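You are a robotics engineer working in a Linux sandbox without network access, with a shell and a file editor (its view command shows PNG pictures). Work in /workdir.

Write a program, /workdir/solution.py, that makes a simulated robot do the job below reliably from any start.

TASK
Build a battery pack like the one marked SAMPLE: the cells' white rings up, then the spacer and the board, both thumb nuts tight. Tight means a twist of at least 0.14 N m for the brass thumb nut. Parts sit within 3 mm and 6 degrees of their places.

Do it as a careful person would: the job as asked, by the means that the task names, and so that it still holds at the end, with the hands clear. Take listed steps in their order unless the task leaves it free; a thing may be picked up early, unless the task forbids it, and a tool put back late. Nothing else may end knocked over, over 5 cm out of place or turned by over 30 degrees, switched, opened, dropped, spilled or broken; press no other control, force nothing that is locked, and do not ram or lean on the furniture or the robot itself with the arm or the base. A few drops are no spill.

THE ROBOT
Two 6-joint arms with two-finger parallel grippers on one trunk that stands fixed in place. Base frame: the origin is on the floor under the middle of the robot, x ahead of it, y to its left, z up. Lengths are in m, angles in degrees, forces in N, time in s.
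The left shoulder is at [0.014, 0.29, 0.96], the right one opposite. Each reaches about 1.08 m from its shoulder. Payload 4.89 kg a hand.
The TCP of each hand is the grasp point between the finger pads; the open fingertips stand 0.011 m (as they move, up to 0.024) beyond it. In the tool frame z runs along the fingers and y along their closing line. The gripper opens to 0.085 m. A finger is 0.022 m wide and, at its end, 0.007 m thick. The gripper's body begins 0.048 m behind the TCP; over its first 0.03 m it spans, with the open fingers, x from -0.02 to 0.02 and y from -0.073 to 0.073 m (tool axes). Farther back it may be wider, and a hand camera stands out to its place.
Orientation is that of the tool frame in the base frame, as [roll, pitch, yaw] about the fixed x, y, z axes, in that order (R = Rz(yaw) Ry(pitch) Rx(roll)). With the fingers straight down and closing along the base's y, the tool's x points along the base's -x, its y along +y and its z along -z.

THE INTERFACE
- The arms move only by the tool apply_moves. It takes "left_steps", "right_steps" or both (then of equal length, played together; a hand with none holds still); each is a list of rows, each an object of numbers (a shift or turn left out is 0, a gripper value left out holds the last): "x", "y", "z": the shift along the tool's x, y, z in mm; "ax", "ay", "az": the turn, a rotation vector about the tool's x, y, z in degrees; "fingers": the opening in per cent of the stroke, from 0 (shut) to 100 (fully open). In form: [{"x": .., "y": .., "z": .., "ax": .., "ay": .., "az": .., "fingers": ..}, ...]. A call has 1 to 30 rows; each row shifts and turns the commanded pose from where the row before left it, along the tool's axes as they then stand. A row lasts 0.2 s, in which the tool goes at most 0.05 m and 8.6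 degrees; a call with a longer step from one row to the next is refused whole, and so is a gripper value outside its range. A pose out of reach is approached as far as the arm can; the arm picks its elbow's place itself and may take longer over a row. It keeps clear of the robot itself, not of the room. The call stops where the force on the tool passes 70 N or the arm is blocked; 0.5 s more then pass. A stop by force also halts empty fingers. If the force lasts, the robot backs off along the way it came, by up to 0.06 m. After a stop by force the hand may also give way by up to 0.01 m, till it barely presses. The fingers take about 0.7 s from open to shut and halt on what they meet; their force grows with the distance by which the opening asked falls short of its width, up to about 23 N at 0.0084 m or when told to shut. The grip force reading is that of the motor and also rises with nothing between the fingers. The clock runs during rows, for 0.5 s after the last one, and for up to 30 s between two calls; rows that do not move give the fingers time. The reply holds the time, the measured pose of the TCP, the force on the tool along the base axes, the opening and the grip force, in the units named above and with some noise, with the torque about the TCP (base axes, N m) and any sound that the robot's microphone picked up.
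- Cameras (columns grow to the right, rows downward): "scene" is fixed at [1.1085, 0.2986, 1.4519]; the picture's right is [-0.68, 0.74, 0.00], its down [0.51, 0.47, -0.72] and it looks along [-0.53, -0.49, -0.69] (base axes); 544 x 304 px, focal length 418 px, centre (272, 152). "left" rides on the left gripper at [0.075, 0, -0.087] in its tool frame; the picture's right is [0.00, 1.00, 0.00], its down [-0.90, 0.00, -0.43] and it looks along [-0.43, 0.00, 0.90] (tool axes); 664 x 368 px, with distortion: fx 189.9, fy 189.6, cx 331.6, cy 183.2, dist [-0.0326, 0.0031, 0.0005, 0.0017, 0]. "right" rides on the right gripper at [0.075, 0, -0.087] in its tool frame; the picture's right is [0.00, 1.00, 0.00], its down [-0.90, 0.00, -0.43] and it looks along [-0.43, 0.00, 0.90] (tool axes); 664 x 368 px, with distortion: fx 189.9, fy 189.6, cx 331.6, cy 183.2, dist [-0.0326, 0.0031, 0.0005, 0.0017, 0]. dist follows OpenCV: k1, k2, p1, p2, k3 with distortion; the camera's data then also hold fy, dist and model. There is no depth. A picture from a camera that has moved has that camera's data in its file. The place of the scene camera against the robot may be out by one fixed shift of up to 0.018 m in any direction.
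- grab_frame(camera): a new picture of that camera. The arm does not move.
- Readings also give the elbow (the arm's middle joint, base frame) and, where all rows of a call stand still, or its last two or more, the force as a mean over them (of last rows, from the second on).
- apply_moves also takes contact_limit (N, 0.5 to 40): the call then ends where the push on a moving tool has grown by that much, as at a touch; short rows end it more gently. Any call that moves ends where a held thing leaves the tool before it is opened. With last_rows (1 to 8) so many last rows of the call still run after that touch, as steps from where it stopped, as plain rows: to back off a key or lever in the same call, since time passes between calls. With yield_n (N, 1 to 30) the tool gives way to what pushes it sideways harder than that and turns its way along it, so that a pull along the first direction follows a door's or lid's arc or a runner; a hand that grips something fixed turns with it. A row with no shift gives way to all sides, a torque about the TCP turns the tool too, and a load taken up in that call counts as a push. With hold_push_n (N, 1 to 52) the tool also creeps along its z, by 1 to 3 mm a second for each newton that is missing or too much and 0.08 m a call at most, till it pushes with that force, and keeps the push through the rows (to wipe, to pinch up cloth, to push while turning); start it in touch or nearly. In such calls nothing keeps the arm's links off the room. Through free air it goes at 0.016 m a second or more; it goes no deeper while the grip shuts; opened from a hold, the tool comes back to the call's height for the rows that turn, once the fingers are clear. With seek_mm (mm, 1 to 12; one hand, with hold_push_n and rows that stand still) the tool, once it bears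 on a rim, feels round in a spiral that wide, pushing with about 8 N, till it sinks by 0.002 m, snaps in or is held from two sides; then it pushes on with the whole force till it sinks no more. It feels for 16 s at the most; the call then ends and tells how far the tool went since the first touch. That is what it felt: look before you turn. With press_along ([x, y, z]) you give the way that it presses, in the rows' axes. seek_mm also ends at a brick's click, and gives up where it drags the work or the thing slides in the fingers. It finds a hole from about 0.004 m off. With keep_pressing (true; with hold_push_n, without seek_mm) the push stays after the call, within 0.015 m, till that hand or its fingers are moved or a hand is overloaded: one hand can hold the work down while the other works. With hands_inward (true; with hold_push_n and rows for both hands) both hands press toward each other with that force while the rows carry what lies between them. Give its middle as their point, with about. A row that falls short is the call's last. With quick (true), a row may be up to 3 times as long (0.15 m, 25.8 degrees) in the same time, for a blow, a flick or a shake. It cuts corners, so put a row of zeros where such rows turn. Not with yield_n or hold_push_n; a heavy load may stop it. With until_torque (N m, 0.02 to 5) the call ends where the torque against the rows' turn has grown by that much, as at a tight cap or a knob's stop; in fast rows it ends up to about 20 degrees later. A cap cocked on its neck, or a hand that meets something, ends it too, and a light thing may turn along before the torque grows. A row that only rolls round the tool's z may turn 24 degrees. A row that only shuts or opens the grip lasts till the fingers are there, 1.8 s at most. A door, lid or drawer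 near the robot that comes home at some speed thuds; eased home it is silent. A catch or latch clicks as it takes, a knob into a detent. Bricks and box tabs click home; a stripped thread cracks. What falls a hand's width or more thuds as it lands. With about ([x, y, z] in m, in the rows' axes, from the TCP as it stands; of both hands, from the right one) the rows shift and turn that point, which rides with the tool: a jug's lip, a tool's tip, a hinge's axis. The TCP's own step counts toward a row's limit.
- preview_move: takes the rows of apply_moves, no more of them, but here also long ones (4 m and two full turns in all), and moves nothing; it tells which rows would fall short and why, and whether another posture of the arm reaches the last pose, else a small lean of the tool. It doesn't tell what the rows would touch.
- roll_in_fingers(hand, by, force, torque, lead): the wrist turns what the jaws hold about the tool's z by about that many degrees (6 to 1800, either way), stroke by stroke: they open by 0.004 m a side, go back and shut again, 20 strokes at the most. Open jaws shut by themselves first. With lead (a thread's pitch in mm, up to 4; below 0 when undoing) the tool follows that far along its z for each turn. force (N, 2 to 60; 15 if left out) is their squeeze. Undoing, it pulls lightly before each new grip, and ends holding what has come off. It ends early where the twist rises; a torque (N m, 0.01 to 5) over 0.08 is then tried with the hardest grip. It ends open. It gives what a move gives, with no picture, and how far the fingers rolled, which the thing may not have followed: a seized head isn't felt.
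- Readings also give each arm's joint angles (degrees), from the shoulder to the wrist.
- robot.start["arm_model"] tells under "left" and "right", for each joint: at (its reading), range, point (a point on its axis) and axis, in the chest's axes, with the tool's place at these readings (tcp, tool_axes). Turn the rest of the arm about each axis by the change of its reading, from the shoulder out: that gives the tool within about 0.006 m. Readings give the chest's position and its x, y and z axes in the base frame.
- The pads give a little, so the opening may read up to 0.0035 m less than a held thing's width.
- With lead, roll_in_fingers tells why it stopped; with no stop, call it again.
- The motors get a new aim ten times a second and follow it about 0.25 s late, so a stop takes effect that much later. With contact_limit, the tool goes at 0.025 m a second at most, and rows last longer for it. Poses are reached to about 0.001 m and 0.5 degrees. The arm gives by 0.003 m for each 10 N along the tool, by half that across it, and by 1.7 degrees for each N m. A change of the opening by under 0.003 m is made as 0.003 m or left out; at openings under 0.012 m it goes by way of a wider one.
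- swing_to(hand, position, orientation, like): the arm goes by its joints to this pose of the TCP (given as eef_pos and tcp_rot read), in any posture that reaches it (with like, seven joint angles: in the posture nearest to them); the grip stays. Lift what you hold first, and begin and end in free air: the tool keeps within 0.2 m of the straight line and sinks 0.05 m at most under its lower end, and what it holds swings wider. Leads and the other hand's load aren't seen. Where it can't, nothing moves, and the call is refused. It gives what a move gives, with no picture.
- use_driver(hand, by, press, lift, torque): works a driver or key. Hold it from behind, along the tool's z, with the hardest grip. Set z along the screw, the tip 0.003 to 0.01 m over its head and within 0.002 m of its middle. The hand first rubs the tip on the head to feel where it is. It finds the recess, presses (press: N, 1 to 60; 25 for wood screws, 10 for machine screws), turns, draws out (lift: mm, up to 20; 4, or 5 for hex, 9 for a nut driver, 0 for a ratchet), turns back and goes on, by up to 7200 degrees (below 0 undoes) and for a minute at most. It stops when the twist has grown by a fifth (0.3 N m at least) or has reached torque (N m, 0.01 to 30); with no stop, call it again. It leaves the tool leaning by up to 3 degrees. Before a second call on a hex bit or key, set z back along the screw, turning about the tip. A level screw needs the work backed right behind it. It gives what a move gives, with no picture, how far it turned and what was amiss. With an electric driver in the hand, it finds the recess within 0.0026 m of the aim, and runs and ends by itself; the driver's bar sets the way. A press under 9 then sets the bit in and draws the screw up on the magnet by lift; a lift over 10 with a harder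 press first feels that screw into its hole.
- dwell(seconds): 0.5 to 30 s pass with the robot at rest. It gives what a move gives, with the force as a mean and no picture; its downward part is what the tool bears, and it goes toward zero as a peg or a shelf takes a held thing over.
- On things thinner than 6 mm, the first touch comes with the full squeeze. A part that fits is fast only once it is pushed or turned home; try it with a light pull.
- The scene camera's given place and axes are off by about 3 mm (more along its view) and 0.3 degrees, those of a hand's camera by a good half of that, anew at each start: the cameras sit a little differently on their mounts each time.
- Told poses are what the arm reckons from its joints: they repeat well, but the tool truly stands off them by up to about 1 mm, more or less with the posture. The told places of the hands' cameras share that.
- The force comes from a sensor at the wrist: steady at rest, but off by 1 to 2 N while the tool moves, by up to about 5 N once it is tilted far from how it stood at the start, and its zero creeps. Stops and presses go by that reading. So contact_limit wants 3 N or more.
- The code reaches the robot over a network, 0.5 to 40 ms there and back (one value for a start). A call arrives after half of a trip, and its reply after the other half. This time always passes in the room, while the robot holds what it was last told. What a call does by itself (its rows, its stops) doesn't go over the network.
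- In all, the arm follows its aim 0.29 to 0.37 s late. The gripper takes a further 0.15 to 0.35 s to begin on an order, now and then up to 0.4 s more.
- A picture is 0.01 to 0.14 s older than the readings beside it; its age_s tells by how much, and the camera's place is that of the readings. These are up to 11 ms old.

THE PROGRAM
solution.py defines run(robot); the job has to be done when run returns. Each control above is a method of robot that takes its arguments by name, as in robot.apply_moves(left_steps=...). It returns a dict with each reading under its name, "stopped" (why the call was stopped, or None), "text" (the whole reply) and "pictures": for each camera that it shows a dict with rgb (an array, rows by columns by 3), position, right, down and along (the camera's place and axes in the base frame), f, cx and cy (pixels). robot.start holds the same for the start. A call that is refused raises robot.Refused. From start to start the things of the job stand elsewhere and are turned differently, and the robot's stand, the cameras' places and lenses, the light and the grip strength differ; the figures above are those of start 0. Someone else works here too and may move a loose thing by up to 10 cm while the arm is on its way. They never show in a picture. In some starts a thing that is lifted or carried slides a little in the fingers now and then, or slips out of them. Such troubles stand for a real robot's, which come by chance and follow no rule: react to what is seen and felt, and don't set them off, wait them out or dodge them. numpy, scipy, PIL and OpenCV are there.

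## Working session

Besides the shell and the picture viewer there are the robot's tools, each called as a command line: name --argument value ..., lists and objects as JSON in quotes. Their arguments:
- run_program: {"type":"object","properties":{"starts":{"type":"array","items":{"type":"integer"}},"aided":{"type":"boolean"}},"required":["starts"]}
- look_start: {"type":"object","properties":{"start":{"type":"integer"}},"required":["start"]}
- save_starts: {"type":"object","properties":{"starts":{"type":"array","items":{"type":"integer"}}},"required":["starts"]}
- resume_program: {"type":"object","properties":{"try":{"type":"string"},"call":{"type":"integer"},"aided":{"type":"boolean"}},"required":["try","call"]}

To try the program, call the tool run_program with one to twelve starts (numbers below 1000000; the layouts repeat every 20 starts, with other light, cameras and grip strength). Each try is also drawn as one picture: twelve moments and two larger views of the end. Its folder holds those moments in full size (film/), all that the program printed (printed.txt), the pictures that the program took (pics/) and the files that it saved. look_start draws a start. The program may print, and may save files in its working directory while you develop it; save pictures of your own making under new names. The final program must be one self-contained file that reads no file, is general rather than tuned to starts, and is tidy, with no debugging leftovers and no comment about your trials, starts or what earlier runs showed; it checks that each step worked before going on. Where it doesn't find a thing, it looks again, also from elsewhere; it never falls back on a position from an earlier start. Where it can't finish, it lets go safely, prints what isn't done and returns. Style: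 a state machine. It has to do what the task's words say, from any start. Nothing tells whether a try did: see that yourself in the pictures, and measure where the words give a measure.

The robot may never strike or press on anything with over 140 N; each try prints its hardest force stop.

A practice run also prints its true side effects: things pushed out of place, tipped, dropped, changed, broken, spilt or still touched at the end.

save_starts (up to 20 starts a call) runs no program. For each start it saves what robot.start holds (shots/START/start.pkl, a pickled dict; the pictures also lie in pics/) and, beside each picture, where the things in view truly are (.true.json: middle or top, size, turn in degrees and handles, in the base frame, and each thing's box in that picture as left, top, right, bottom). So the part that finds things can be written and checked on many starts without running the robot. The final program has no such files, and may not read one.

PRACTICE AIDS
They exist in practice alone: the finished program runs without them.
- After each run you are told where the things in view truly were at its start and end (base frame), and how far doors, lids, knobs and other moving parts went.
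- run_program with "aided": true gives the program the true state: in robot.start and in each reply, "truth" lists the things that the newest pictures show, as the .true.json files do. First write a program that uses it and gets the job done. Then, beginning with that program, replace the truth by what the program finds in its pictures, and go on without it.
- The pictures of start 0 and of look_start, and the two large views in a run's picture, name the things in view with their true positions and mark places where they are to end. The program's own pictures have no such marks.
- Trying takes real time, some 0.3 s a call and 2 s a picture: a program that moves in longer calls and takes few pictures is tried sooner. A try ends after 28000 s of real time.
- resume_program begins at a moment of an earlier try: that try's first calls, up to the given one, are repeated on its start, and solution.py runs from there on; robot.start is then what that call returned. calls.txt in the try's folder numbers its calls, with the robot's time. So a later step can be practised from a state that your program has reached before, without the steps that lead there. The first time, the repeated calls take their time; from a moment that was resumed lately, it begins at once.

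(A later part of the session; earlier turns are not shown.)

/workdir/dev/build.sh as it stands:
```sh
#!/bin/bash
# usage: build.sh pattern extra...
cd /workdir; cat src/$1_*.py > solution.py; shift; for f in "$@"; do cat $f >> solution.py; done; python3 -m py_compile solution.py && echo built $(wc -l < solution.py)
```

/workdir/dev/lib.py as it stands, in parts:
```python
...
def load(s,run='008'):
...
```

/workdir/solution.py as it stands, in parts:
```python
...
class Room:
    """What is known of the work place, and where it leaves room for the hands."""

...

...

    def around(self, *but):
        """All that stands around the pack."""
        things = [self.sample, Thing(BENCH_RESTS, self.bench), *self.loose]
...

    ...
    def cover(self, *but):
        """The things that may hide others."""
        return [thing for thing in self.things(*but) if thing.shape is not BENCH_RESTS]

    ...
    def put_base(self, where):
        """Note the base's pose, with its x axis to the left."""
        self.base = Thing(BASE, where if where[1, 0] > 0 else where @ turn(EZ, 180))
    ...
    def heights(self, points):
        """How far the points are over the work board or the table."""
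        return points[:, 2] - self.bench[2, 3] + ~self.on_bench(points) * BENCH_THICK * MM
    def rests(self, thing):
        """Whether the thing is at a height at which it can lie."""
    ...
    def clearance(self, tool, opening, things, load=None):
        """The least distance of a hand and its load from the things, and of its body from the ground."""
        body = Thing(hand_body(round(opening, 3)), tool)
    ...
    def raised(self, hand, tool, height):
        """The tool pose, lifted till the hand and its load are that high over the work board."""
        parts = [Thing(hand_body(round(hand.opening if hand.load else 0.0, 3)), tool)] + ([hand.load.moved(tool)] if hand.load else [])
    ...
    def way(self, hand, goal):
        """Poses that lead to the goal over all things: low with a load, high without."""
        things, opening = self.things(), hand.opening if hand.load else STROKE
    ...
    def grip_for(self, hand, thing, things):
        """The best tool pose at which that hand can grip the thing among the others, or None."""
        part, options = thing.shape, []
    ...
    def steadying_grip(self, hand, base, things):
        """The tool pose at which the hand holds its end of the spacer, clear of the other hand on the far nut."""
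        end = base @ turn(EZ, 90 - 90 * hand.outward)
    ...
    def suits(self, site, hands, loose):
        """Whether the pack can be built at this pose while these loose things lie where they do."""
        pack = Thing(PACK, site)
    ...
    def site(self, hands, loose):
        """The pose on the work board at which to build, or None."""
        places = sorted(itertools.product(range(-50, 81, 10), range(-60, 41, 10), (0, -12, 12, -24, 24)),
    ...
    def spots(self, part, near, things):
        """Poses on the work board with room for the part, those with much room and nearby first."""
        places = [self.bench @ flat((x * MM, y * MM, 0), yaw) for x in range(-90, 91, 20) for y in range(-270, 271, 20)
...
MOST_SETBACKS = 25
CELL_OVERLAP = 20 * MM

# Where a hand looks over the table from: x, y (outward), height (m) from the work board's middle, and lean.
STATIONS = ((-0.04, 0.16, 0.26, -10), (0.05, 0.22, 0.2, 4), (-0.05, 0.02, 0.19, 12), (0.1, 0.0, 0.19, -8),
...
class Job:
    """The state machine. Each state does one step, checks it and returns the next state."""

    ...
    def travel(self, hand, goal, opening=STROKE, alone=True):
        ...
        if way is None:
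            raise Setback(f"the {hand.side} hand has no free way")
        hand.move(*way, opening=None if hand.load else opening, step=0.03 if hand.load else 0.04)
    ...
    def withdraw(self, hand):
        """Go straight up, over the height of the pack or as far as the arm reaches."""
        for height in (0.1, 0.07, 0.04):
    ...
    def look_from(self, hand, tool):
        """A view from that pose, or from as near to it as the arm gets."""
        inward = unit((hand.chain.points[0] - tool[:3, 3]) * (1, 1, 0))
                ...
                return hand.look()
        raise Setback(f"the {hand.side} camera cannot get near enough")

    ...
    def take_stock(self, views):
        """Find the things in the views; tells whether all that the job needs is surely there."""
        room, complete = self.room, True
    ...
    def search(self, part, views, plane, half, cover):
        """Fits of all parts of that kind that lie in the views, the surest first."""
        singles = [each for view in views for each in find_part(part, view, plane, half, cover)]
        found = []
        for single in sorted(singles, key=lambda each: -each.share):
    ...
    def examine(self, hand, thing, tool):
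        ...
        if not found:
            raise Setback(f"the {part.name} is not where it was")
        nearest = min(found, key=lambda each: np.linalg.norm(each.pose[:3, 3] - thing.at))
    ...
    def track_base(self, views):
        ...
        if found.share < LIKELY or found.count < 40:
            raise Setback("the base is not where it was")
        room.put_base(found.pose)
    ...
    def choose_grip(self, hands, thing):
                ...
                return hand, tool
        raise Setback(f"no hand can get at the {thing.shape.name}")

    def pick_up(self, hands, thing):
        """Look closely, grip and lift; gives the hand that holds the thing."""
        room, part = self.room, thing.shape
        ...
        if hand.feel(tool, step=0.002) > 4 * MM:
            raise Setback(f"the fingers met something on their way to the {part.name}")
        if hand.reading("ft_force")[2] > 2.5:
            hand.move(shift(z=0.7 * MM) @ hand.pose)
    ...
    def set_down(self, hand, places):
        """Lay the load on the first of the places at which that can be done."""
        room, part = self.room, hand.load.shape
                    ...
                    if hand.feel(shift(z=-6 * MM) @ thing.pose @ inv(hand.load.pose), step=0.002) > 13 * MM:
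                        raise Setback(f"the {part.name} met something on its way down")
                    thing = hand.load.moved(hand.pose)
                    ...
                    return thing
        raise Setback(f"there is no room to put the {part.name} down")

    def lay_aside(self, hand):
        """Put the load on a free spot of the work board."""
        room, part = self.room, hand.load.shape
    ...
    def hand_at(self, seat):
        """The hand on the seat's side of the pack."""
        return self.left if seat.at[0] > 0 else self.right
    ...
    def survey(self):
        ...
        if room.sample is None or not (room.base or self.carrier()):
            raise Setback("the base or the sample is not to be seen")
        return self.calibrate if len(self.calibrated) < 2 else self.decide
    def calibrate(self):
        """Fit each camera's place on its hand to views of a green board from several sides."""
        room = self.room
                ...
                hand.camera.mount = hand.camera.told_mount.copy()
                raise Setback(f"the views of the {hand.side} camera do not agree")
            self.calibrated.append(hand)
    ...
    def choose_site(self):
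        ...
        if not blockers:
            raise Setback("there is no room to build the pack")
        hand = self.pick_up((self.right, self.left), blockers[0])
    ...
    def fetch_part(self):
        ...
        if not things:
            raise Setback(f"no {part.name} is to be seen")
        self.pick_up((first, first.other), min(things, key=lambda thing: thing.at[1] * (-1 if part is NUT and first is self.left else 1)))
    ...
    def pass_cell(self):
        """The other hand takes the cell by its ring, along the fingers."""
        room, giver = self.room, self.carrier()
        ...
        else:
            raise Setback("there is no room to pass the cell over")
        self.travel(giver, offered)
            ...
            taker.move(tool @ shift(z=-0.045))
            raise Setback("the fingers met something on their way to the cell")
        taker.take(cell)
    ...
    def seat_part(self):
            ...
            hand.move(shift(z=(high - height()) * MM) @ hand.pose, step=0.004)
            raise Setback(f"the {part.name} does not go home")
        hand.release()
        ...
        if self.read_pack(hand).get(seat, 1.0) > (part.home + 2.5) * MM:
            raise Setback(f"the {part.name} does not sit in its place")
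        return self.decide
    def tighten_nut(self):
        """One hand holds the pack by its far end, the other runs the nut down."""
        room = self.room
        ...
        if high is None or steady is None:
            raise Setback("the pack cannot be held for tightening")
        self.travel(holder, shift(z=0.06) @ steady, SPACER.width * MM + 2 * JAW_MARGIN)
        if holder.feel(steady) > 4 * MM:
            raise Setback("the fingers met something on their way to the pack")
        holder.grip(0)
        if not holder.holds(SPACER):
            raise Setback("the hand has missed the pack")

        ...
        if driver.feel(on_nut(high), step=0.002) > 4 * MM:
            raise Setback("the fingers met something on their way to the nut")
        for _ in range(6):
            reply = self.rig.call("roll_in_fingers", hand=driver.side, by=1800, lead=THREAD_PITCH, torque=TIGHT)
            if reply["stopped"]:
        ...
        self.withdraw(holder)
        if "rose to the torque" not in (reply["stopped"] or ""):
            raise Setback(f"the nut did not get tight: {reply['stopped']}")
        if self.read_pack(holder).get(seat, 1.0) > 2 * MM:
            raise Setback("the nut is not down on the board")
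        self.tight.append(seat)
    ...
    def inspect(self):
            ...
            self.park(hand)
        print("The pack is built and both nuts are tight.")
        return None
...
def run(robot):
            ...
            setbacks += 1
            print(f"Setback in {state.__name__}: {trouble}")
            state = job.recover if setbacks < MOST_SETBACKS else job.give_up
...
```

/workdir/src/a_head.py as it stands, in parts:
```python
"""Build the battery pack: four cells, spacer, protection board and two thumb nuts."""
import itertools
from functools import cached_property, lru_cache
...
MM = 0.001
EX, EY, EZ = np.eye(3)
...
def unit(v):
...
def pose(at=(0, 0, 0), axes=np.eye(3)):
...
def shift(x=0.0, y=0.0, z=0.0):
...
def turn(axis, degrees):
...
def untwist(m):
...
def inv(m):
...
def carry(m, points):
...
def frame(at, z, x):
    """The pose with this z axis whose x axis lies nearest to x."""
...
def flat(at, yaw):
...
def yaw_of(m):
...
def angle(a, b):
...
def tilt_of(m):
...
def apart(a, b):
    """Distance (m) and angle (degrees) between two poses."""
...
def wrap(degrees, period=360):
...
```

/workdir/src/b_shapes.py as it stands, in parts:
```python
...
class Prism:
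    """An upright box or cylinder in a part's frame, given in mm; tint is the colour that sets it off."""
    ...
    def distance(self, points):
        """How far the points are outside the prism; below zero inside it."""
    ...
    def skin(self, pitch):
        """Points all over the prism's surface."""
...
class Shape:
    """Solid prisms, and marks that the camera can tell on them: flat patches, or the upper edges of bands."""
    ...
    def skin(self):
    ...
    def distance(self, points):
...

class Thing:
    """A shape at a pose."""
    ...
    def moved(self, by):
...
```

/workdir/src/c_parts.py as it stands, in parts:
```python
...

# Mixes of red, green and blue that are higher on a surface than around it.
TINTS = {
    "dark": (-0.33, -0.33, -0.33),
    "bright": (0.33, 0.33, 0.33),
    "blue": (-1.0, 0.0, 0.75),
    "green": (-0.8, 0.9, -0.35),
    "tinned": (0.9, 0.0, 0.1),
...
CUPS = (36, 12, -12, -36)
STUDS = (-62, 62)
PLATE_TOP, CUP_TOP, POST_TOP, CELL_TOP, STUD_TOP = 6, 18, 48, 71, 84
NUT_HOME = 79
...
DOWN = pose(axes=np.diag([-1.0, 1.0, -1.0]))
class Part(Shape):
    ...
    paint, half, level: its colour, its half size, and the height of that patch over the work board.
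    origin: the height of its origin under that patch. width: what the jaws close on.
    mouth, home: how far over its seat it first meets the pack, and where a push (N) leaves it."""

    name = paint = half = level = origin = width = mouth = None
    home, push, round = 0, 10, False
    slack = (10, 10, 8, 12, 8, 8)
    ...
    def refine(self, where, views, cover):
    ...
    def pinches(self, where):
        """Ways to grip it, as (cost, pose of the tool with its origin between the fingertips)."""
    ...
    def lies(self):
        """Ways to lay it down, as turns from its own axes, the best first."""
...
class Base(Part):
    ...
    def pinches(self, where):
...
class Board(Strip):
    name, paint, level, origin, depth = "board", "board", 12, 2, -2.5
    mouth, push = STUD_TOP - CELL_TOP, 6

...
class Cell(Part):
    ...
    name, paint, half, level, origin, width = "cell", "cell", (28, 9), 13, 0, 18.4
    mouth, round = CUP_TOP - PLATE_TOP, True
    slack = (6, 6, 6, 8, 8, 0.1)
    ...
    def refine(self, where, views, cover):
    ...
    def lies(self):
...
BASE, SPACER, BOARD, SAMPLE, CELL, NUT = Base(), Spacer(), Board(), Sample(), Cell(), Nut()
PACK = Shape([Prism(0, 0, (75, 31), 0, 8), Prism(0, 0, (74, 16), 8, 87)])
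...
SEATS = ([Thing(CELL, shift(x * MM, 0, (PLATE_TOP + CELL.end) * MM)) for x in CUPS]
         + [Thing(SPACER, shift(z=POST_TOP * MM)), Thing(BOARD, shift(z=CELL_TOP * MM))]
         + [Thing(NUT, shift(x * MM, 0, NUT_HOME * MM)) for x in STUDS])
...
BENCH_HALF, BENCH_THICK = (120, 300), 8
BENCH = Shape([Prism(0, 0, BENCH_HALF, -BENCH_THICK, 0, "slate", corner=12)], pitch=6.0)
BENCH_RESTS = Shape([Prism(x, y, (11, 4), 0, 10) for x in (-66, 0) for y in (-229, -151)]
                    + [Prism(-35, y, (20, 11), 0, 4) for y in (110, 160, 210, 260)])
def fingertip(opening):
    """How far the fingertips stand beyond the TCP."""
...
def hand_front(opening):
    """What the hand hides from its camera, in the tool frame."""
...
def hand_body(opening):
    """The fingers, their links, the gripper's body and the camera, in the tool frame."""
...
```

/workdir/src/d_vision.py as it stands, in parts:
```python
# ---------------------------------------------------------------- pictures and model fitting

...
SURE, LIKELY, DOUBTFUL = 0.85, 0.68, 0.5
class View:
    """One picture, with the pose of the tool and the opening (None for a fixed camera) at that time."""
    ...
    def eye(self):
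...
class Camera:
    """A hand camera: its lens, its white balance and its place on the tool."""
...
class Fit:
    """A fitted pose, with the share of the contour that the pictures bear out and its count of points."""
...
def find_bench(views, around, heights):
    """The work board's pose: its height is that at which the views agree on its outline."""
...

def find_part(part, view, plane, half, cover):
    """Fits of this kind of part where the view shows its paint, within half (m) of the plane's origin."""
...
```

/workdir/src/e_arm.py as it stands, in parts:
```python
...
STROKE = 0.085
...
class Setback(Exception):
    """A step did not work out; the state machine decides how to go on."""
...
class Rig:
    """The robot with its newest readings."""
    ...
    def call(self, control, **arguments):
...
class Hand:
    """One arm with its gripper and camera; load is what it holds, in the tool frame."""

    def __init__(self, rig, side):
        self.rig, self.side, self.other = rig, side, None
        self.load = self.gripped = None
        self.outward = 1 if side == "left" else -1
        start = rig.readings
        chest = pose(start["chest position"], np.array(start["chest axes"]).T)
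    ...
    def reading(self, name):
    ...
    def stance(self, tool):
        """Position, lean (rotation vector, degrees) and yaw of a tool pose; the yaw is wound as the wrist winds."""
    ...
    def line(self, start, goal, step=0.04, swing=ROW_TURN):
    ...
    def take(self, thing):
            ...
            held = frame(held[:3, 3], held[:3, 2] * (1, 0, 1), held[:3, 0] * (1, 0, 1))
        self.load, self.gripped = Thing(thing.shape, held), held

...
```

View /workdir/v/a2.png

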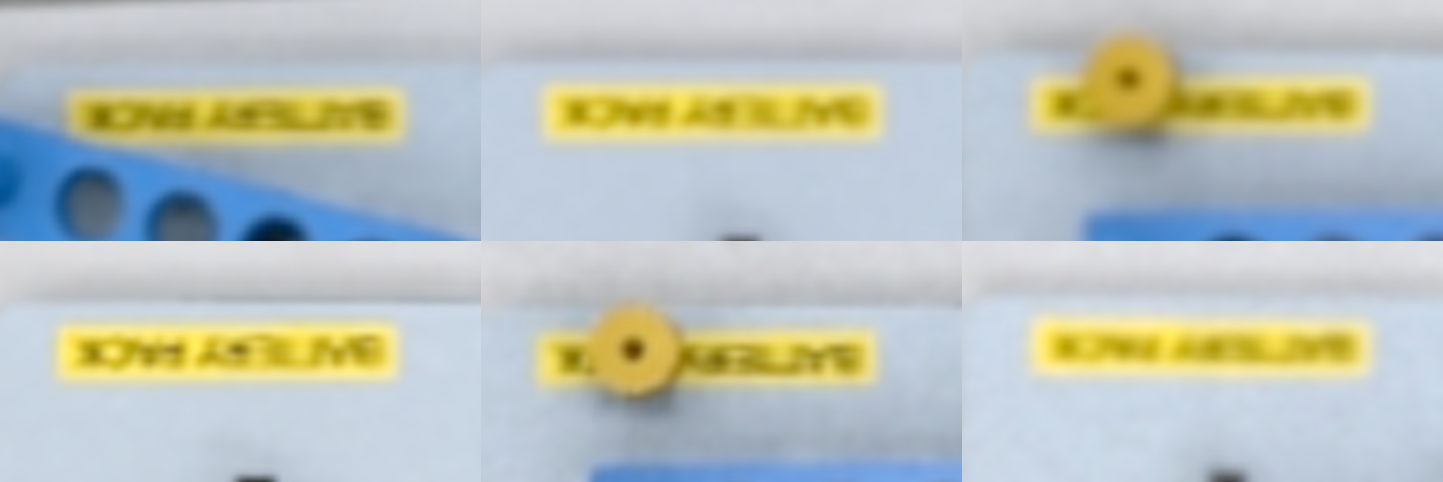

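```bash
cd /workdir; python3 - <<'EOF'
import re
def sub(f,a,b,n=1):
    s=open(f).read(); assert s.count(a)>=1,(f,a); open(f,'w').write(s.replace(a,b) if n==0 else s.replace(a,b,n))
# duplicate TINTS
s=open('src/b_shapes.py').read(); i=s.index('# Mixes of red'); j=s.index('class Thing'); open('src/b_shapes.py','w').write(s[:i]+s[j:])
sub('src/c_parts.py','''    origin: the height of its origin under that patch. width: what the jaws close on.
''','''    origin: the height of its origin under that patch. rest: how high its rests carry it.
    width: what the jaws close on.
''')
sub('src/c_parts.py','home, push, round = 0, 10, False','rest, home, push, round = 0, 0, 10, False')
sub('src/c_parts.py','mouth, push = STUD_TOP - CELL_TOP, 6','rest, mouth, push = 10, STUD_TOP - CELL_TOP, 6')
sub('src/c_parts.py','mouth, round = CUP_TOP - PLATE_TOP, True','rest, mouth, round = 3, CUP_TOP - PLATE_TOP, True')
sub('src/e_arm.py','        self.load = self.gripped = None\n','        self.load = self.gripped = None\n        self.failures = 0\n')
sub('src/e_arm.py','self.load, self.gripped = Thing(thing.shape, held), held','self.load, self.gripped, self.failures = Thing(thing.shape, held), held, 0')
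sub('src/e_arm.py','load is what it holds, in the tool frame."""','load is what it holds, in the tool frame, and failures counts the setbacks with that load."""')
EOF
cat > src/f_room.py <<'EOF'
# ---------------------------------------------------------------- the work place

JAW_MARGIN = 12 * MM
SWEEP = Shape([Prism(0, 0, 76, 45, 400), Prism(0, 0, 102, 100, 140)])


class Room:
    """What is known of the work place, and where it leaves room for the hands."""

    def __init__(self, bench):
        self.bench, self.sample, self.base = bench, None, None
        self.loose, self.filled = [], []

    def pack(self):
        return [self.base] + [seat.moved(self.base.pose) for seat in self.filled] if self.base else []

    def around(self, *but):
        """All that stands around the pack."""
        things = [self.sample, Thing(BENCH_RESTS, self.bench), *self.loose]
        return [thing for thing in things if thing and thing not in but]

    def things(self, *but):
        return [thing for thing in self.pack() + self.around() if thing not in but]

    def cover(self, *but):
        """The things that may hide others."""
        return [thing for thing in self.things(*but) if thing.shape is not BENCH_RESTS]

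    def lying(self, part):
        return [thing for thing in self.loose if thing.shape is part]

    def put_base(self, where):
        """Note the base's pose, with its x axis to the left."""
        self.base = Thing(BASE, where if where[1, 0] > 0 else where @ turn(EZ, 180))

    def on_bench(self, points, margin=0.0):
        return (np.abs(carry(inv(self.bench), points)[:, :2]) < np.array(BENCH_HALF) * MM - margin).all(1)

    def heights(self, points):
        """How far the points are over the work board or the table."""
        return points[:, 2] - self.bench[2, 3] + ~self.on_bench(points) * BENCH_THICK * MM

    def lift_of(self, part, where):
        """How far the part's lowest point is over the ground."""
        return self.heights(Thing(PACK if part is SAMPLE else part, where).skin).min()

    def search(self, part, views, plane, half, cover):
        """Fits of all parts of that kind that lie in the views, the surest first.

        One view tells the distance poorly, so each fit is slid along the line of sight till it rests."""
        singles, found = [], []
        for view in views:
            for single in find_part(part, view, plane, half, cover):
                lift, sight = self.lift_of(part, single.pose), single.pose[:3, 3] - view.eye[:3, 3]
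                if -16 * MM < lift < 24 * MM:
                    single.pose = pose(sight * (part.rest * MM - lift) / sight[2]) @ single.pose
                    singles.append(single)
        for single in sorted(singles, key=lambda each: -each.share):
            if all(part.hull.distance((inv(other.pose) @ single.pose)[None, :3, 3] * (1, 1, part.round)
                                      + part.hull.z.mean() * EZ) > 6 * MM for other in found):
                found.append(single)
        return found

    def clearance(self, tool, opening, things, load=None):
        """The least distance of a hand and its load from the things, and of its body from the ground."""
        body = Thing(hand_body(round(opening, 3)), tool)
        gaps = [body.gap(things), self.heights(body.skin[body.shape.skin[:, 2] < -10 * MM]).min()]
        return min(gaps + [load.moved(tool).gap(things)] if load else gaps)

    def raised(self, hand, tool, height):
        """The tool pose, lifted till the hand and its load are that high over the work board."""
        lowest = Thing(hand_body(round(hand.opening if hand.load else 0.0, 3)), tool).skin[:, 2].min()
        if hand.load:
            lowest = min(lowest, hand.load.moved(tool).skin[:, 2].min())
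        return shift(z=max(0.0, self.bench[2, 3] + height - lowest)) @ tool

    def way(self, hand, goal):
        """Poses that lead to the goal over all things: low with a load, high without."""
        things, opening = self.things(), hand.opening if hand.load else STROKE
        for height in (0.02, 0.04, 0.065, 0.1, 0.13) if hand.load else (0.1, 0.13, 0.075, 0.05, 0.03):
            via = [self.raised(hand, tool, height) for tool in (hand.pose, goal)]
            if hand.reaches(*via, goal) and all(self.clearance(tool, opening, things, hand.load) > 7 * MM
                                                for tool in hand.line(*via, 0.02)):
                return via + [goal]
        return None

    def grip_for(self, hand, thing, things):
        """The best tool pose at which that hand can grip the thing among the others, or None."""
        part, options = thing.shape, []
        near = [other for other in things if np.linalg.norm(other.skin - thing.at, axis=1).min() < 0.2]
        for cost, pinch in part.pinches(thing.pose):
            tool = pinch @ shift(z=-fingertip(part.width * MM))
            options.append((cost + abs(hand.stance(tool)[6] + 10 * hand.outward) / 25, tool))
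        best = (np.inf, None)
        for cost, tool in sorted(options, key=lambda option: option[0]):
            if cost < best[0]:
                gap = self.clearance(tool, part.width * MM + JAW_MARGIN, near)
                cost += 4 * max(0.0, 7 - gap / MM)
                if gap > -0.5 * MM and cost < best[0] and hand.reaches(shift(z=0.04) @ tool, tool):
                    best = (cost, tool)
        return best[1]

    def steadying_grip(self, hand, base, things):
        """The tool pose at which the hand holds its end of the spacer, clear of the other hand on the far nut."""
        end = base @ turn(EZ, 90 - 90 * hand.outward)
        things = things + [Thing(SWEEP, end @ shift(STUDS[0] * MM, 0, NUT_HOME * MM)),
                           Thing(NUT, end @ shift(STUDS[1] * MM, 0, (NUT_HOME + NUT.home) * MM))]
        best = (0.0, None)
        for lean, yaw in itertools.product((50, 42, 58), (180, 0)):
            pinch = end @ shift(0.062, 0, 0.05) @ turn(EY, lean) @ turn(EZ, yaw) @ DOWN
            tool = pinch @ shift(z=-fingertip(SPACER.width * MM))
            gap = min(self.clearance(tool, SPACER.width * MM + 2 * JAW_MARGIN, things), 15 * MM)
            if gap > best[0] + MM and hand.reaches(shift(z=0.06) @ tool, tool):
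                best = (gap, tool)
        return best[1]

    def hinders(self, thing, site, hands):
        """Whether the loose thing is in the way of a pack at that pose, or out of reach behind it."""
        pack = Thing(PACK, site)
        gap = pack.gap([thing], 0.075)
        return gap < 8 * MM or gap < 0.075 and all(self.grip_for(hand, thing, [pack]) is None for hand in hands)

    def suits(self, site, hands, loose):
        """Whether the pack can be built at this pose while these loose things lie where they do."""
        pack, fixed = Thing(PACK, site), self.around(*self.loose)
        return (self.on_bench(pack.skin, 3 * MM).all() and pack.gap(fixed + loose) >= 8 * MM
                and all(hand.reaches(*[site @ shift(x * MM, 0, 0.14) @ DOWN for x in STUDS]) for hand in hands)
                and not any(self.hinders(thing, site, hands) for thing in loose)
                and all(self.steadying_grip(hand, site, fixed) is not None for hand in hands))

    def site(self, hands, loose):
        """The pose on the work board at which to build, or None."""
        places = sorted(itertools.product(range(-50, 86, 15), range(-55, 36, 15), (0, -15, 15)),
                        key=lambda p: np.hypot(p[0] - 25, p[1] + 10) + 2 * abs(p[2]))
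        sites = (self.bench @ flat((x * MM, y * MM, 0), 90 + yaw) for x, y, yaw in places)
        return next((site for site in sites if self.suits(site, hands, loose)), None)

    def spots(self, part, near, things):
        """Poses on the work board with room for the part, those with much room and nearby first."""
        grid = itertools.product(range(-90, 91, 20), range(-270, 271, 20), (0, 90))
        places = sorted((self.bench @ flat((x * MM, y * MM, 0), yaw) for x, y, yaw in grid),
                        key=lambda place: np.linalg.norm(place[:2, 3] - near[:2]))
        footprint = Shape([Prism(0, 0, np.array(part.half) + 4, 0, 90)])
        for margin, place in itertools.product((25 * MM, 12 * MM), places):
            spot = Thing(footprint, place)
            if self.on_bench(spot.skin, 8 * MM).all() and spot.gap(things) > margin:
                yield place


EOF
cat > src/g_job.py <<'EOF'
# ---------------------------------------------------------------- the job

TIGHT = 0.22
THREAD_PITCH = 0.8
CELL_OVERLAP = 20 * MM
MOST_SETBACKS, MOST_STEPS = 20, 200

# Where a hand looks over the table from: x, y (outward), height (m) from the work board's middle, and lean.
STATIONS = ((-0.04, 0.16, 0.26, -10), (0.05, 0.22, 0.2, 4), (-0.05, 0.02, 0.19, 12), (0.1, 0.0, 0.19, -8),
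            (-0.02, 0.4, 0.24, 0), (0.14, 0.3, 0.24, -15))
TABLE_HALF = (0.3, 0.52)


class Job:
    """The state machine. Each state does one step, checks it and returns the next state."""

    def __init__(self, robot):
        self.rig = Rig(robot)
        self.left, self.right = self.hands = self.rig.hands
        self.room = self.site = None
        self.calibrated, self.tight, self.mirages = [], [], []

    def carrier(self):
        return next((hand for hand in self.hands if hand.load), None)

    def next_seat(self):
        return next((seat for seat in SEATS if seat not in self.room.filled), None)

    def hand_at(self, seat):
        """The hand on the seat's side of the pack."""
        return self.left if seat.at[0] > 0 else self.right

    # ---- getting about

    def travel(self, hand, goal, opening=STROKE, alone=True):
        if alone:
            self.park(hand.other)
        way = self.room.way(hand, goal)
        if way is None:
            raise Setback(f"the {hand.side} hand has no free way")
        hand.move(*way, opening=None if hand.load else opening, step=0.03 if hand.load else 0.04)

    def park(self, hand):
        place = self.room.bench @ shift(-0.06, 0.4 * hand.outward, 0.2) @ DOWN
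        if apart(hand.pose, place)[0] > 0.02:
            self.travel(hand, place, alone=False)

    def withdraw(self, hand):
        """Go straight up, over the height of the pack or as far as the arm reaches."""
        for height in (0.1, 0.07, 0.04):
            goal = self.room.raised(hand, hand.pose, height)
            if hand.reaches(goal):
                hand.move(goal, step=0.02)
                return

    def look_from(self, hand, tool):
        """A view from that pose, or from as near to it as the arm gets."""
        inward = unit((hand.chain.points[0] - tool[:3, 3]) * (1, 1, 0))
        for back in np.arange(0, 0.21, 0.03):
            if hand.reaches(pose(inward * back) @ tool):
                self.travel(hand, pose(inward * back) @ tool)
                return hand.look()
        raise Setback(f"the {hand.side} camera cannot get near enough")

    # ---- seeing

    def take_stock(self, views):
        """Find the things in the views; tells whether all that the job needs is surely there."""
        room, table = self.room, self.room.bench @ shift(0.05)
        held = [hand.load.shape for hand in self.hands if hand.load]
        room.loose = []
        for found in room.search(SAMPLE, views, table, TABLE_HALF, [])[::-1]:
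            if found.share > LIKELY and (room.sample is None or np.linalg.norm(found.pose[:3, 3] - room.sample.at) < 0.11):
                room.sample = Thing(PACK, found.pose)
        complete = room.sample is not None and (BASE in held or self.find_base(views, table))
        for part in (SPACER, BOARD, CELL, NUT):
            count = [seat.shape for seat in SEATS if seat not in room.filled].count(part) - held.count(part)
            found = room.search(part, views, table, TABLE_HALF, room.cover()) if count > 0 else []
            found = [each for each in found if each.share > SURE or not any(
                mirage.shape is part and np.linalg.norm(mirage.at - each.pose[:3, 3]) < 0.04 for mirage in self.mirages)]
            room.loose += [Thing(part, each.pose) for each in found[:count]]
            complete &= sum(each.share > LIKELY for each in found) >= count
        return complete

    def find_base(self, views, table):
        """Look for the base where it was, else by the uppermost long part of the pack; tells whether it is found."""
        room = self.room
        if room.base and self.track_base(views):
            return True
        self.site = None
        top = next((seat for seat in reversed(room.filled) if isinstance(seat.shape, Strip)), Thing(BASE, np.eye(4)))
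        if top.shape is BASE:
            found = room.search(BASE, views, table, TABLE_HALF, [room.sample])
        else:
            plane = table @ top.pose @ shift(z=-top.shape.rest * MM)
            found = [each for view in views for each in find_part(top.shape, view, plane, TABLE_HALF, [room.sample])]
        for each in found:
            room.put_base(each.pose @ inv(top.pose))
            if each.share > SURE and not room.filled or self.track_base(views, loosely=True):
                return True
        room.base = None
        return False

    def track_base(self, views, loosely=False):
        """Fit the base anew where it was; tells whether it is there."""
        room = self.room
        found = Fit(room.base.pose, 0.0, 0)
        if loosely or tilt_of(found.pose) > LEVEL:
            found = BASE.refine(found.pose, views, room.cover(room.base))
        if tilt_of(found.pose) <= LEVEL:
            guess = flat(found.pose[:3, 3], yaw_of(found.pose))
            found = fit(BASE, views, guess, (6, 6, 2, 0.1, 0.1, 5), (8, 6, 4, 3, 2, 1.5), room.cover(room.base))
        if found.share < LIKELY or found.count < 30:
            return False
        room.put_base(found.pose)
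        return True

    def confirm_base(self, views, loosely=False):
        if not self.track_base(views, loosely):
            raise Setback("the base is not where it was")

    def examine(self, hand, thing, yaw):
        """The thing as two close views from over it show it."""
        room, part = self.room, thing.shape
        over = flat([*thing.at[:2], room.bench[2, 3] + 0.125], yaw) @ DOWN
        side = np.sign(over[:3, 1] @ (hand.chain.points[0] - thing.at))
        views = [self.look_from(hand, station) for station in (over @ shift(-0.055, 0.055 * side), over)]
        if part is BASE:
            self.confirm_base(views, loosely=True)
            return room.base
        cover, plane = room.cover(thing), flat([*thing.at[:2], room.bench[2, 3]], 0)
        found = [part.refine(each.pose, views, cover)
                 for each in room.search(part, views, plane, (0.03 + part.half[0] * 2 * MM,) * 2, cover)]
        found = [each for each in found if each.share > 0.6 and room.lift_of(part, each.pose) > -4.5 * MM]
        if not found:
            self.mirages.append(thing)
            raise Setback(f"the {part.name} is not where it was")
        best = max(found, key=lambda each: each.share - 3 * np.linalg.norm(each.pose[:3, 3] - thing.at))
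        room.loose[room.loose.index(thing)] = seen = Thing(part, best.pose)
        return seen

    def gauge(self, hand, *seats):
        """How high over these seats their parts are, seen from the pack's side; infinite where none is seen."""
        room, heights = self.room, []
        middle, yaw = carry(room.base.pose, EZ * 0.045), yaw_of(room.base.pose) - 90
        view = self.look_from(hand, hand.facing(middle, 0.21, yaw, -12))
        self.confirm_base([view])
        for seat in seats:
            others = [room.base] + [other.moved(room.base.pose) for other in room.filled if other is not seat]
            fits = [fit(seat.shape, [view], room.base.pose @ shift(z=high * MM) @ seat.pose, (0.5, 0.5, 3, 1, 1, 0.5),
                        (4, 3, 2, 1.5), others) for high in {0, seat.shape.home}]
            found = max(fits, key=lambda each: each.share)
            seen = found.share > DOUBTFUL and found.count > 15
            heights.append((inv(room.base.pose @ seat.pose) @ found.pose)[2, 3] if seen else np.inf)
        return heights

    def note_seat(self, hand, seat):
        """Look whether the seat has its part, and note that."""
        room = self.room
        if seat not in room.filled:
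            room.filled.append(seat)
        try:
            sits = False
            sits = -3 * MM < self.gauge(hand, seat)[0] < (seat.shape.home + 3) * MM
        finally:
            if not sits:
                room.filled.remove(seat)
        return sits

    # ---- handling

    def choose_grip(self, hands, thing):
        others = self.room.around() if thing.shape is BASE else self.room.things(thing)
        for hand in hands:
            tool = self.room.grip_for(hand, thing, others)
            if tool is not None:
                return hand, tool
        raise Setback(f"no hand can get at the {thing.shape.name}")

    def pick_up(self, hands, thing):
        """Look closely, grip and lift; gives the hand that holds the thing."""
        room, part = self.room, thing.shape
        for _ in range(3):
            hand, tool = self.choose_grip(hands, thing)
            before, thing = thing, self.examine(hand, thing, hand.stance(tool)[6])
            if np.linalg.norm(thing.at - before.at) < 0.02 and self.choose_grip(hands, thing)[0] is hand:
                break
        hand, tool = self.choose_grip([hand], thing)
        hover = next((high for high in (0.09, 0.065) if hand.reaches(shift(z=high) @ tool)), 0.04)
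        self.travel(hand, shift(z=hover) @ tool, part.width * MM + JAW_MARGIN)
        hand.feel(shift(z=0.025) @ tool)
        hand.settle(shift(z=max(0.025, hand.pose[2, 3] - tool[2, 3])) @ tool)
        if hand.feel(tool, step=0.002) > 4 * MM:
            raise Setback(f"the fingers met something on their way to the {part.name}")
        if hand.reading("ft_force")[2] > 2.5:
            hand.move(shift(z=0.7 * MM) @ hand.pose)
        hand.take(thing)
        if part is BASE:
            room.base = None
        else:
            room.loose.remove(thing)
        hand.move(shift(z=0.025) @ hand.pose, step=0.008)
        hand.look()
        return hand

    def set_down(self, hand, places):
        """Lay the load on the first of the places at which that can be done."""
        room, part = self.room, hand.load.shape
        places, things = list(itertools.islice(places, 12)), room.things()
        yaws = range(0, 360, 90 if part is NUT else 180)
        for lie, place in itertools.product(part.lies(), places):
            laid = [Thing(part, place @ turn(EZ, yaw) @ lie) for yaw in yaws]
            laid = [thing.moved(shift(z=place[2, 3] - thing.skin[:, 2].min())) for thing in laid]
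            for thing in sorted(laid, key=lambda each: apart(each.pose @ inv(hand.load.pose), hand.pose)[1]):
                tool = thing.pose @ inv(hand.load.pose)
                fingers = room.heights(Thing(hand_body(round(hand.opening, 3)), tool).skin).min()
                if (fingers > -2.5 * MM and room.clearance(tool, hand.opening + JAW_MARGIN, things) > 4 * MM
                        and hand.reaches(shift(z=0.02) @ tool, tool)):
                    self.travel(hand, shift(z=0.02) @ tool)
                    hand.look()
                    if hand.feel(shift(z=-6 * MM) @ thing.pose @ inv(hand.load.pose), step=0.002) > 13 * MM:
                        raise Setback(f"the {part.name} met something on its way down")
                    thing = hand.load.moved(hand.pose)
                    hand.release(JAW_MARGIN)
                    room.put_base(thing.pose) if part is BASE else room.loose.append(thing)
                    self.withdraw(hand)
                    return
        raise Setback(f"there is no room to put the {part.name} down")

    def lay_aside(self, hand, *keep_clear):
        """Put the load on a free spot of the work board."""
        room = self.room
        self.set_down(hand, room.spots(hand.load.shape, hand.pose[:3, 3], room.things() + list(keep_clear)))

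    def let_go(self, hand):
        """Open a hand that carries nothing and take it off whatever it is at."""
        if hand.opening < (SPACER.width + 2) * MM:
            hand.release()
        back = hand.pose @ shift(z=-0.04)
        if angle(hand.pose[:3, 2], -EZ) > 25 and hand.reaches(back):
            hand.move(back, step=0.02)

    # ---- states

    def find_work_board(self):
        pictures = self.rig.robot.start["pictures"]
        scene = Camera(pictures["scene"], np.eye(4))
        views = [View(scene, pictures["scene"], None)]
        views += [View(hand.camera, pictures[hand.side], hand.opening) for hand in self.hands]
        stations = [(0.55, 0.15), (0.7, 0.2), (0.45, 0.3)]
        while (bench := find_bench(views, (0.65, 0.0), np.arange(0.6, 0.9, 0.01))) is None:
            if not stations:
                raise Setback("the work board is nowhere in sight")
            x, y = stations.pop(0)
            for hand in self.hands:
                hand.move(shift(x, y * hand.outward, 1.08) @ DOWN)
                views.append(hand.look())
        self.room = Room(fit_bench(views, bench))
        return self.survey

    def survey(self):
        """Look over the table, from more and more places, till all that is still needed is found."""
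        room, views, seat = self.room, [], self.next_seat()
        for x, y, z, lean in STATIONS:
            for hand in self.hands:
                views.append(self.look_from(hand, room.bench @ shift(x, y * hand.outward, z) @ DOWN @ turn(EY, lean)))
            if not self.calibrated:
                room.bench = fit_bench(views, room.bench)
            if self.take_stock(views):
                break
            if len(views) == 2 and seat and self.site is not None and not self.carrier():
                if self.note_seat(self.right, seat) and self.take_stock(views):
                    break
        if room.sample is None or not (room.base or BASE in [hand.load.shape for hand in self.hands if hand.load]):
            raise Setback("the base or the sample is not to be seen")
        return self.calibrate if len(self.calibrated) < len(self.hands) else self.decide

    def calibrate(self):
        """Fit each camera's place on its hand to views of a green board from several sides."""
        room = self.room
        for hand in self.hands:
            if hand in self.calibrated:
                continue
            boards = room.lying(BOARD) if hand is self.right else []
            part, thing = (BOARD, boards[0]) if boards else (SAMPLE, room.sample)
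            middle = carry(thing.pose, EZ * part.origin * MM)
            views = [self.look_from(hand, hand.facing(middle, far, yaw, lean))
                     for yaw, far, lean in ((0, 0.22, -12), (0, 0.21, 24), (80, 0.21, 0), (-80, 0.21, 0))]
            slack, cover = (8, 8, 8, 1, 1, 4), room.cover(thing)
            rough = fit(part, views[1:2], thing.pose, slack, (10, 8, 6, 4), cover)
            found = fit(part, views, rough.pose, slack, (10, 8, 6, 4, 3, 2, 1.5, 1.5), cover, mount_slack=(5, 0.3))
            if found.share < 0.8:
                hand.camera.mount = hand.camera.told_mount.copy()
                raise Setback(f"the views of the {hand.side} camera do not agree")
            self.calibrated.append(hand)
        return self.decide

    def decide(self):
        hand, seat = self.carrier(), self.next_seat()
        if hand and hand.load.shape is BASE:
            return self.set_base
        if hand:
            part, held = hand.load.shape, hand.load.pose
            if seat is None or part is not seat.shape or self.site is None or hand.failures > 2:
                return self.put_back
            if part is CELL and abs(held[2, 2]) < 0.75:
                return self.pass_cell
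            askew = abs(held[1, 2]) > 0.14 or angle(held[:3, 2], -EZ) > 30
            return self.put_back if askew else self.seat_part
        if self.site is None:
            return self.choose_site
        if seat:
            return self.fetch_part
        return self.tighten_nut if len(self.tight) < len(STUDS) else self.inspect

    def choose_site(self):
        """Build where the base stands if both hands can work there; else move it, or clear a place for it."""
        room = self.room
        base = self.examine(self.left if room.base.at[1] > 0.1 else self.right, room.base, 0).pose
        fit_to_build = tilt_of(base) <= LEVEL and abs(wrap(yaw_of(base) - yaw_of(room.bench) - 90, 180)) < 25
        if len(room.filled) > len(CUPS) or fit_to_build and room.suits(base, self.hands, room.loose):
            self.site = base
        elif room.site(self.hands, room.loose) is not None:
            self.pick_up((self.right, self.left), room.base)
        else:
            site = room.site(self.hands, [])
            blockers = [thing for thing in room.loose if site is not None and room.hinders(thing, site, self.hands)]
            if not blockers:
                raise Setback("there is no room to build the pack")
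            self.lay_aside(self.pick_up((self.right, self.left), blockers[0]), Thing(PACK, site))
        return self.decide

    def set_base(self):
        room, hand = self.room, self.carrier()
        site = room.site(self.hands, room.loose)
        if site is None or hand.failures > 2:
            return self.put_back
        self.set_down(hand, [site])
        base = self.examine(hand, room.base, 0).pose
        if tilt_of(base) <= LEVEL and np.linalg.norm(base[:3, 3] - site[:3, 3]) < 8 * MM:
            self.site = base
        return self.decide

    def put_back(self):
        self.lay_aside(self.carrier())
        return self.decide

    def fetch_part(self):
        seat = self.next_seat()
        part = seat.shape
        first = self.hand_at(seat) if part is NUT else self.left if part is CELL else self.right
        things = self.room.lying(part)
        if not things:
            raise Setback(f"no {part.name} is to be seen")
        side = first.outward if part is NUT else -1
        self.pick_up((first, first.other), max(things, key=lambda thing: thing.at[1] * side))
        return self.decide

    def pass_cell(self):
        """The other hand takes the cell by its ring, along the fingers."""
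        room, giver = self.room, self.carrier()
        taker = giver.other

        def grip_on(cell):
            tip = CELL.end * MM - CELL_OVERLAP + fingertip(CELL.width * MM)
            return frame(carry(cell, EZ * tip), -cell[:3, 2], -EZ)

        for height, x in itertools.product((0.13, 0.16, 0.19), (-0.02, -0.05, 0.02)):
            cell = frame(carry(room.bench, (x, 0, height)), (0, taker.outward, 1), (0, giver.outward, 1))
            offered = cell @ inv(frame(giver.load.at, giver.load.pose[:3, 2], -EZ))
            poses = ((giver, offered), (taker, grip_on(cell)))
            if all(hand.reaches(tool) and room.clearance(tool, 0.06, room.things()) > 0.02 for hand, tool in poses):
                break
        else:
            raise Setback("there is no room to pass the cell over")
        self.travel(giver, offered)
        giver.look()
        cell = giver.load.moved(giver.pose)
        self.travel(taker, grip_on(cell.pose) @ shift(z=-0.045), 0.06, alone=False)
        found = fit(CELL, [taker.look()], cell.pose, (2.5, 2.5, 2, 1, 1, 0.1), (6, 4, 3, 2, 1.5),
                    [Thing(hand_front(giver.opening), giver.pose)])
        if found.share > DOUBTFUL:
            cell = Thing(CELL, found.pose)
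        tool = grip_on(cell.pose)
        taker.move(tool @ shift(z=-0.03), opening=0.036)
        if taker.feel(tool) > 4 * MM:
            raise Setback("the fingers met something on their way to the cell")
        taker.take(cell)
        giver.release(0.02)
        giver.move(giver.pose @ shift(z=-0.05), step=0.02)
        self.park(giver)
        return self.decide

    def seat_part(self):
        room, hand, seat = self.room, self.carrier(), self.next_seat()
        part = seat.shape
        flipped = (hand.pose @ hand.load.pose)[:3, 0] @ room.base.pose[:3, 0] < 0
        yaw = {CELL: 0, NUT: -90}.get(part, 180 * flipped)

        def goal(height):
            return room.base.pose @ shift(z=height * MM) @ seat.pose @ turn(EZ, yaw) @ inv(hand.load.pose)

        def height():
            return (inv(goal(0) @ hand.load.pose) @ hand.pose @ hand.load.pose)[2, 3] / MM

        high = STUD_TOP + 9 - seat.skin[:, 2].min() / MM
        views = [self.look_from(hand, pose(room.base.pose[:3, 1] * 0.06) @ goal(high + 25))]
        self.confirm_base(views)
        self.travel(hand, goal(high))
        if high > part.mouth + 12:
            hand.feel(goal(part.mouth + 6))
        views.append(hand.look())
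        self.confirm_base(views)
        hand.settle(goal(part.mouth + 3))
        hand.feel(goal(part.home), step=0.002)
        seek = False
        for _ in range(5):
            before = height()
            hand.press(part.push, 3, **({"seek_mm": 3} if seek else {}))
            sinking = before - height() > 2.5
            if height() < part.home + 2.5 and not sinking:
                break
            seek = not (seek or sinking)
        else:
            hand.move(shift(z=(high - height()) * MM) @ hand.pose, step=0.004)
            raise Setback(f"the {part.name} does not go home")
        hand.release()
        self.withdraw(hand)
        if not self.note_seat(hand, seat):
            raise Setback(f"the {part.name} does not sit in its place")
        return self.decide

    def tighten_nut(self):
        """One hand holds the pack by its far end, the other runs the nut down."""
        room = self.room
        seat = next(seat for seat in SEATS if seat.shape is NUT and seat not in self.tight)
        driver = self.hand_at(seat)
        holder = driver.other
        high, = self.gauge(holder, seat)
        if high > NUT.mouth * MM:
            room.filled.remove(seat)
            raise Setback("the nut is not on its stud")
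        steady = room.steadying_grip(holder, room.base.pose, room.around())
        if steady is None:
            raise Setback("the pack cannot be held for tightening")
        self.travel(holder, shift(z=0.06) @ steady, SPACER.width * MM + 2 * JAW_MARGIN)
        if holder.feel(steady) > 4 * MM:
            raise Setback("the fingers met something on their way to the pack")
        holder.grip(0)
        if not holder.holds(SPACER):
            raise Setback("the hand has missed the pack")

        def on_nut(height):
            tip = max(height, 0) + (NUT.wheel[0] + 1.5) * MM + fingertip(NUT.width * MM)
            return room.base.pose @ seat.pose @ flat((0, 0, tip), -90) @ DOWN

        self.travel(driver, on_nut(0.035), 0.06, alone=False)
        view = driver.look()
        view.blinds.append(Thing(hand_body(round(holder.opening, 3)), holder.pose))
        self.confirm_base([view])
        driver.settle(on_nut(0.02))
        driver.grip(NUT.width * MM + JAW_MARGIN)
        if driver.feel(on_nut(high), step=0.002) > 4 * MM:
            raise Setback("the fingers met something on their way to the nut")
        for _ in range(6):
            stopped = self.rig.call("roll_in_fingers", hand=driver.side, by=1800, lead=THREAD_PITCH, torque=TIGHT)["stopped"]
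            if stopped:
                break
            high = driver.pose[2, 3] - on_nut(0)[2, 3]
            driver.settle(pose(on_nut(high)[:3, 3], driver.pose[:3, :3]))
        self.withdraw(driver)
        self.park(driver)
        holder.release(2 * JAW_MARGIN)
        self.withdraw(holder)
        if "rose to the torque" not in (stopped or ""):
            raise Setback(f"the nut did not get tight: {stopped}")
        if self.gauge(holder, seat)[0] > 2 * MM:
            raise Setback("the nut is not down on the board")
        self.tight.append(seat)
        return self.decide

    def inspect(self):
        if np.abs(self.gauge(self.right, *SEATS[len(CUPS) + 1:])).max() > 2.5 * MM:
            self.tight.clear()
            raise Setback("the last look shows the board or a nut out of its place")
        for hand in self.hands:
            self.park(hand)
        print("The pack is built and both nuts are tight.")
        return None

    def recover(self):
        """Get the hands clear, keeping what they carry, and look at everything again."""
        if self.room is None:
            return self.find_work_board
        for hand in sorted(self.hands, key=lambda each: each.load is not None):
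            hand.failures += 1
            if not hand.load:
                self.let_go(hand)
            self.withdraw(hand)
        return self.survey

    def give_up(self):
        """Put down what is held, get clear and tell what is left to do."""
        for hand in self.hands if self.room else ():
            for step in [self.lay_aside, self.sink] * bool(hand.load) + [self.let_go, self.withdraw]:
                with contextlib.suppress(Setback, self.rig.robot.Refused):
                    if hand.load or step in (self.let_go, self.withdraw):
                        step(hand)
        filled = self.room.filled if self.room else []
        missing = [seat.shape.name for seat in SEATS if seat not in filled]
        print(f"Not done. Still to be put in: {', '.join(missing) or 'nothing'}. Nuts not tight: {len(STUDS) - len(self.tight)}.")

    def sink(self, hand):
        """Lower the load onto whatever is under it."""
        hand.feel(shift(z=-self.room.heights(hand.load.moved(hand.pose).skin).min()) @ hand.pose)


def run(robot):
    job = Job(robot)
    state, setbacks = job.find_work_board, 0
    for _ in range(MOST_STEPS):
        try:
            state = state()
        except (Setback, robot.Refused) as trouble:
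            print(f"Setback in {state.__name__}: {trouble}")
            state, setbacks = job.recover, setbacks + 1
        if state is None:
            return
        if setbacks > MOST_SETBACKS:
            break
    job.give_up()
EOF
python3 - <<'EOF'
def sub(f,a,b,n=1):
    s=open(f).read(); assert s.count(a)>=1,(f,a); open(f,'w').write(s.replace(a,b) if n==0 else s.replace(a,b,n))
sub('src/a_head.py','import itertools','import contextlib\nimport itertools')
sub('src/g_job.py','CELL_OVERLAP = 20 * MM\n','CELL_OVERLAP = 20 * MM\nLEVEL = 2.5\n')
sub('src/d_vision.py','def find_part(','''def fit_bench(views, guess):
    found = fit(BENCH, views, guess, (10, 10, 10, 0.1, 0.1, 3), (8, 6, 4, 3, 2)).pose
    return flat(found[:3, 3], yaw_of(found))


def find_part(''')
EOF
cat > dev/t_log.py <<'EOF'

# ======== dev logging
import pickle as _pk, time as _tm, os as _os, resource as _rs, signal as _sg
MOST_SETBACKS=int(7)
class _Dog(BaseException): pass
def _bark(*a): raise _Dog('watchdog')
try:
    _rs.setrlimit(_rs.RLIMIT_CPU,(1100,1100)); _sg.signal(_sg.SIGVTALRM,_bark); _sg.setitimer(_sg.ITIMER_VIRTUAL,700)
except Exception as _e: print('no watchdog',_e)
def _pp(m): return f"{np.round(m[:3,3]*1000,1).tolist()} rpy {np.round(Rotation.from_matrix(m[:3,:3]).as_euler('xyz',degrees=True),1).tolist()}"
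def _dd(a,b): return np.round(untwist(inv(a)@b)*[1e3,1e3,1e3,57.3,57.3,57.3],1).tolist()
_LOG=open('log.txt','w'); _V=[]; _J=[None]; _N=[0]
def _p(*a):
    print(*a,file=_LOG,flush=True)
    if _LOG.tell()>2e6 or _tm.process_time()>900: raise _Dog('watchdog')
def _wrap(cls,name,after=None,before=None):
    f=getattr(cls,name)
    def g(*a,**k):
        b=before(*a,**k) if before else None
        r=f(*a,**k)
        if after: after(r,b,*a,**k)
        return r
    g.__name__=name; setattr(cls,name,g)
for _n in 'find_work_board survey calibrate choose_site set_base put_back fetch_part pass_cell seat_part tighten_nut inspect recover give_up'.split():
    _wrap(Job,_n,before=lambda j,n=_n:(_J.__setitem__(0,j),_p(f"== {n} t={j.rig.readings['time_s']} cpu={_tm.process_time():.0f} call={_N[0]+max(len(_V)-3,0)}")))
_v0=View.__init__
def _vi(self,camera,picture,opening):
    _v0(self,camera,picture,opening); self.n=len(_V); self.pic=picture; self.op=opening; _V.append(self)
View.__init__=_vi
_wrap(Hand,'look',after=lambda r,b,h:_p(f"  look #{r.n} {h.side}",*( (h.load.shape.name,'held',_pp(h.load.pose),'d',_dd(b,h.load.pose)) if h.load else ())),before=lambda h:h.load.pose if h.load else None)
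_wrap(Hand,'feel',after=lambda r,b,h,g,**k:_p(f"  feel {h.side} left {_dd(g,h.pose)} F {h.reading('ft_force').tolist()} {'STOP' if h.rig.readings['stopped'] else ''}"))
_wrap(Hand,'press',after=lambda r,b,h,*a,**k:_p(f"  press {a} {k} moved {_dd(b,h.pose)} F {h.reading('ft_force').tolist()} {h.rig.readings['stopped']}"),before=lambda h,*a,**k:h.pose)
_wrap(Hand,'take',after=lambda r,b,h,t:_p(f"  take {h.side} {t.shape.name} w={h.opening} held {_pp(h.load.pose)} tool {_pp(h.pose)}"))
_wrap(Job,'examine',after=lambda r,b,j,h,t,tool:_p(f"  examine {t.shape.name} {_pp(r.pose)} moved {np.round((r.at-t.at)*1e3,1).tolist()} shares {[round(float(f[2]),2) for f in _F[-4:]]}"))
_wrap(Room,'search',after=lambda r,b,j,p,v,*a:_p(f"  search {p.name} views {[x.n for x in v]}",[(np.round(f.pose[:3,3]*1e3).astype(int).tolist(),round(float(f.share),2)) for f in r[:7]]))
_wrap(Job,'track_base',after=lambda r,b,j,v,*a,**k:_p(f"  base {r} {_pp(j.room.base.pose)} d {_dd(b,j.room.base.pose)} share {_F[-1][2]:.2f}/{_F[-1][3]}"),before=lambda j,v,*a,**k:j.room.base.pose)
_wrap(Job,'gauge',after=lambda r,b,j,h,*s:_p("  gauge",[x.shape.name for x in s],[round(float(x)*1e3,1) for x in r],'shares',[(round(float(f[2]),2),f[3]) for f in _F[-sum(1+(x.shape is NUT) for x in s):]]))
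_wrap(Room,'site',after=lambda r,b,room,*a:_p("  site",None if r is None else _pp(inv(room.bench)@r)))
def _call(r,b,rig,c,**k):
    _N[0]+=1
    if c=='roll_in_fingers': _p(f"  roll {r['stopped']} rolled {r.get('fingers rolled')} strokes {r.get('strokes')} pos {r[k['hand']+'_eef_pos']} F {r['left_ft_force']} {r['right_ft_force']}")
    for l in r['text'].split('\n'):
        if 'sound' in l.lower() or 'heard' in l.lower(): _p('  ~~',l[:150])
_wrap(Rig,'call',after=_call)
_F=[]; _fit=fit
def fit(shape,views,guess,*a,**k):
    r=_fit(shape,views,guess,*a,**k); _F.append((getattr(shape,'name','x'),[v.n for v in views],r.share,r.count,r.pose))
    if k.get('mount_slack'): _p('  cal',_pp(r.pose),round(r.share,2),_dd(views[0].camera.told_mount,views[0].camera.mount))
    if k.get('prior') is not None: _p(f'    inhand share {r.share:.2f}/{r.count}')
    return r
_run=run
_print=print
def print(*a,**k):
    _print(*a,**k)
    if 'file' not in k: _p('!!',*a)
def run(robot):
    try: _run(robot)
    except _Dog:
        import traceback; _print(traceback.format_exc()[-1500:])
    finally:
        _pk.dump(dict(views=[dict(pic=v.pic,opening=v.op,told=v.camera.told_mount,mount=v.camera.mount,balance=v.camera.balance) for v in _V],fits=_F),open('views.pkl','wb'))
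EOF
dev/build.sh '[a-g]' dev/t_log.py; python3 --version; python3 -m pyflakes solution.py 2>&1 | head
```

```text
built 1697
Python 3.13.15
python3.13: No module named pyflakes
```

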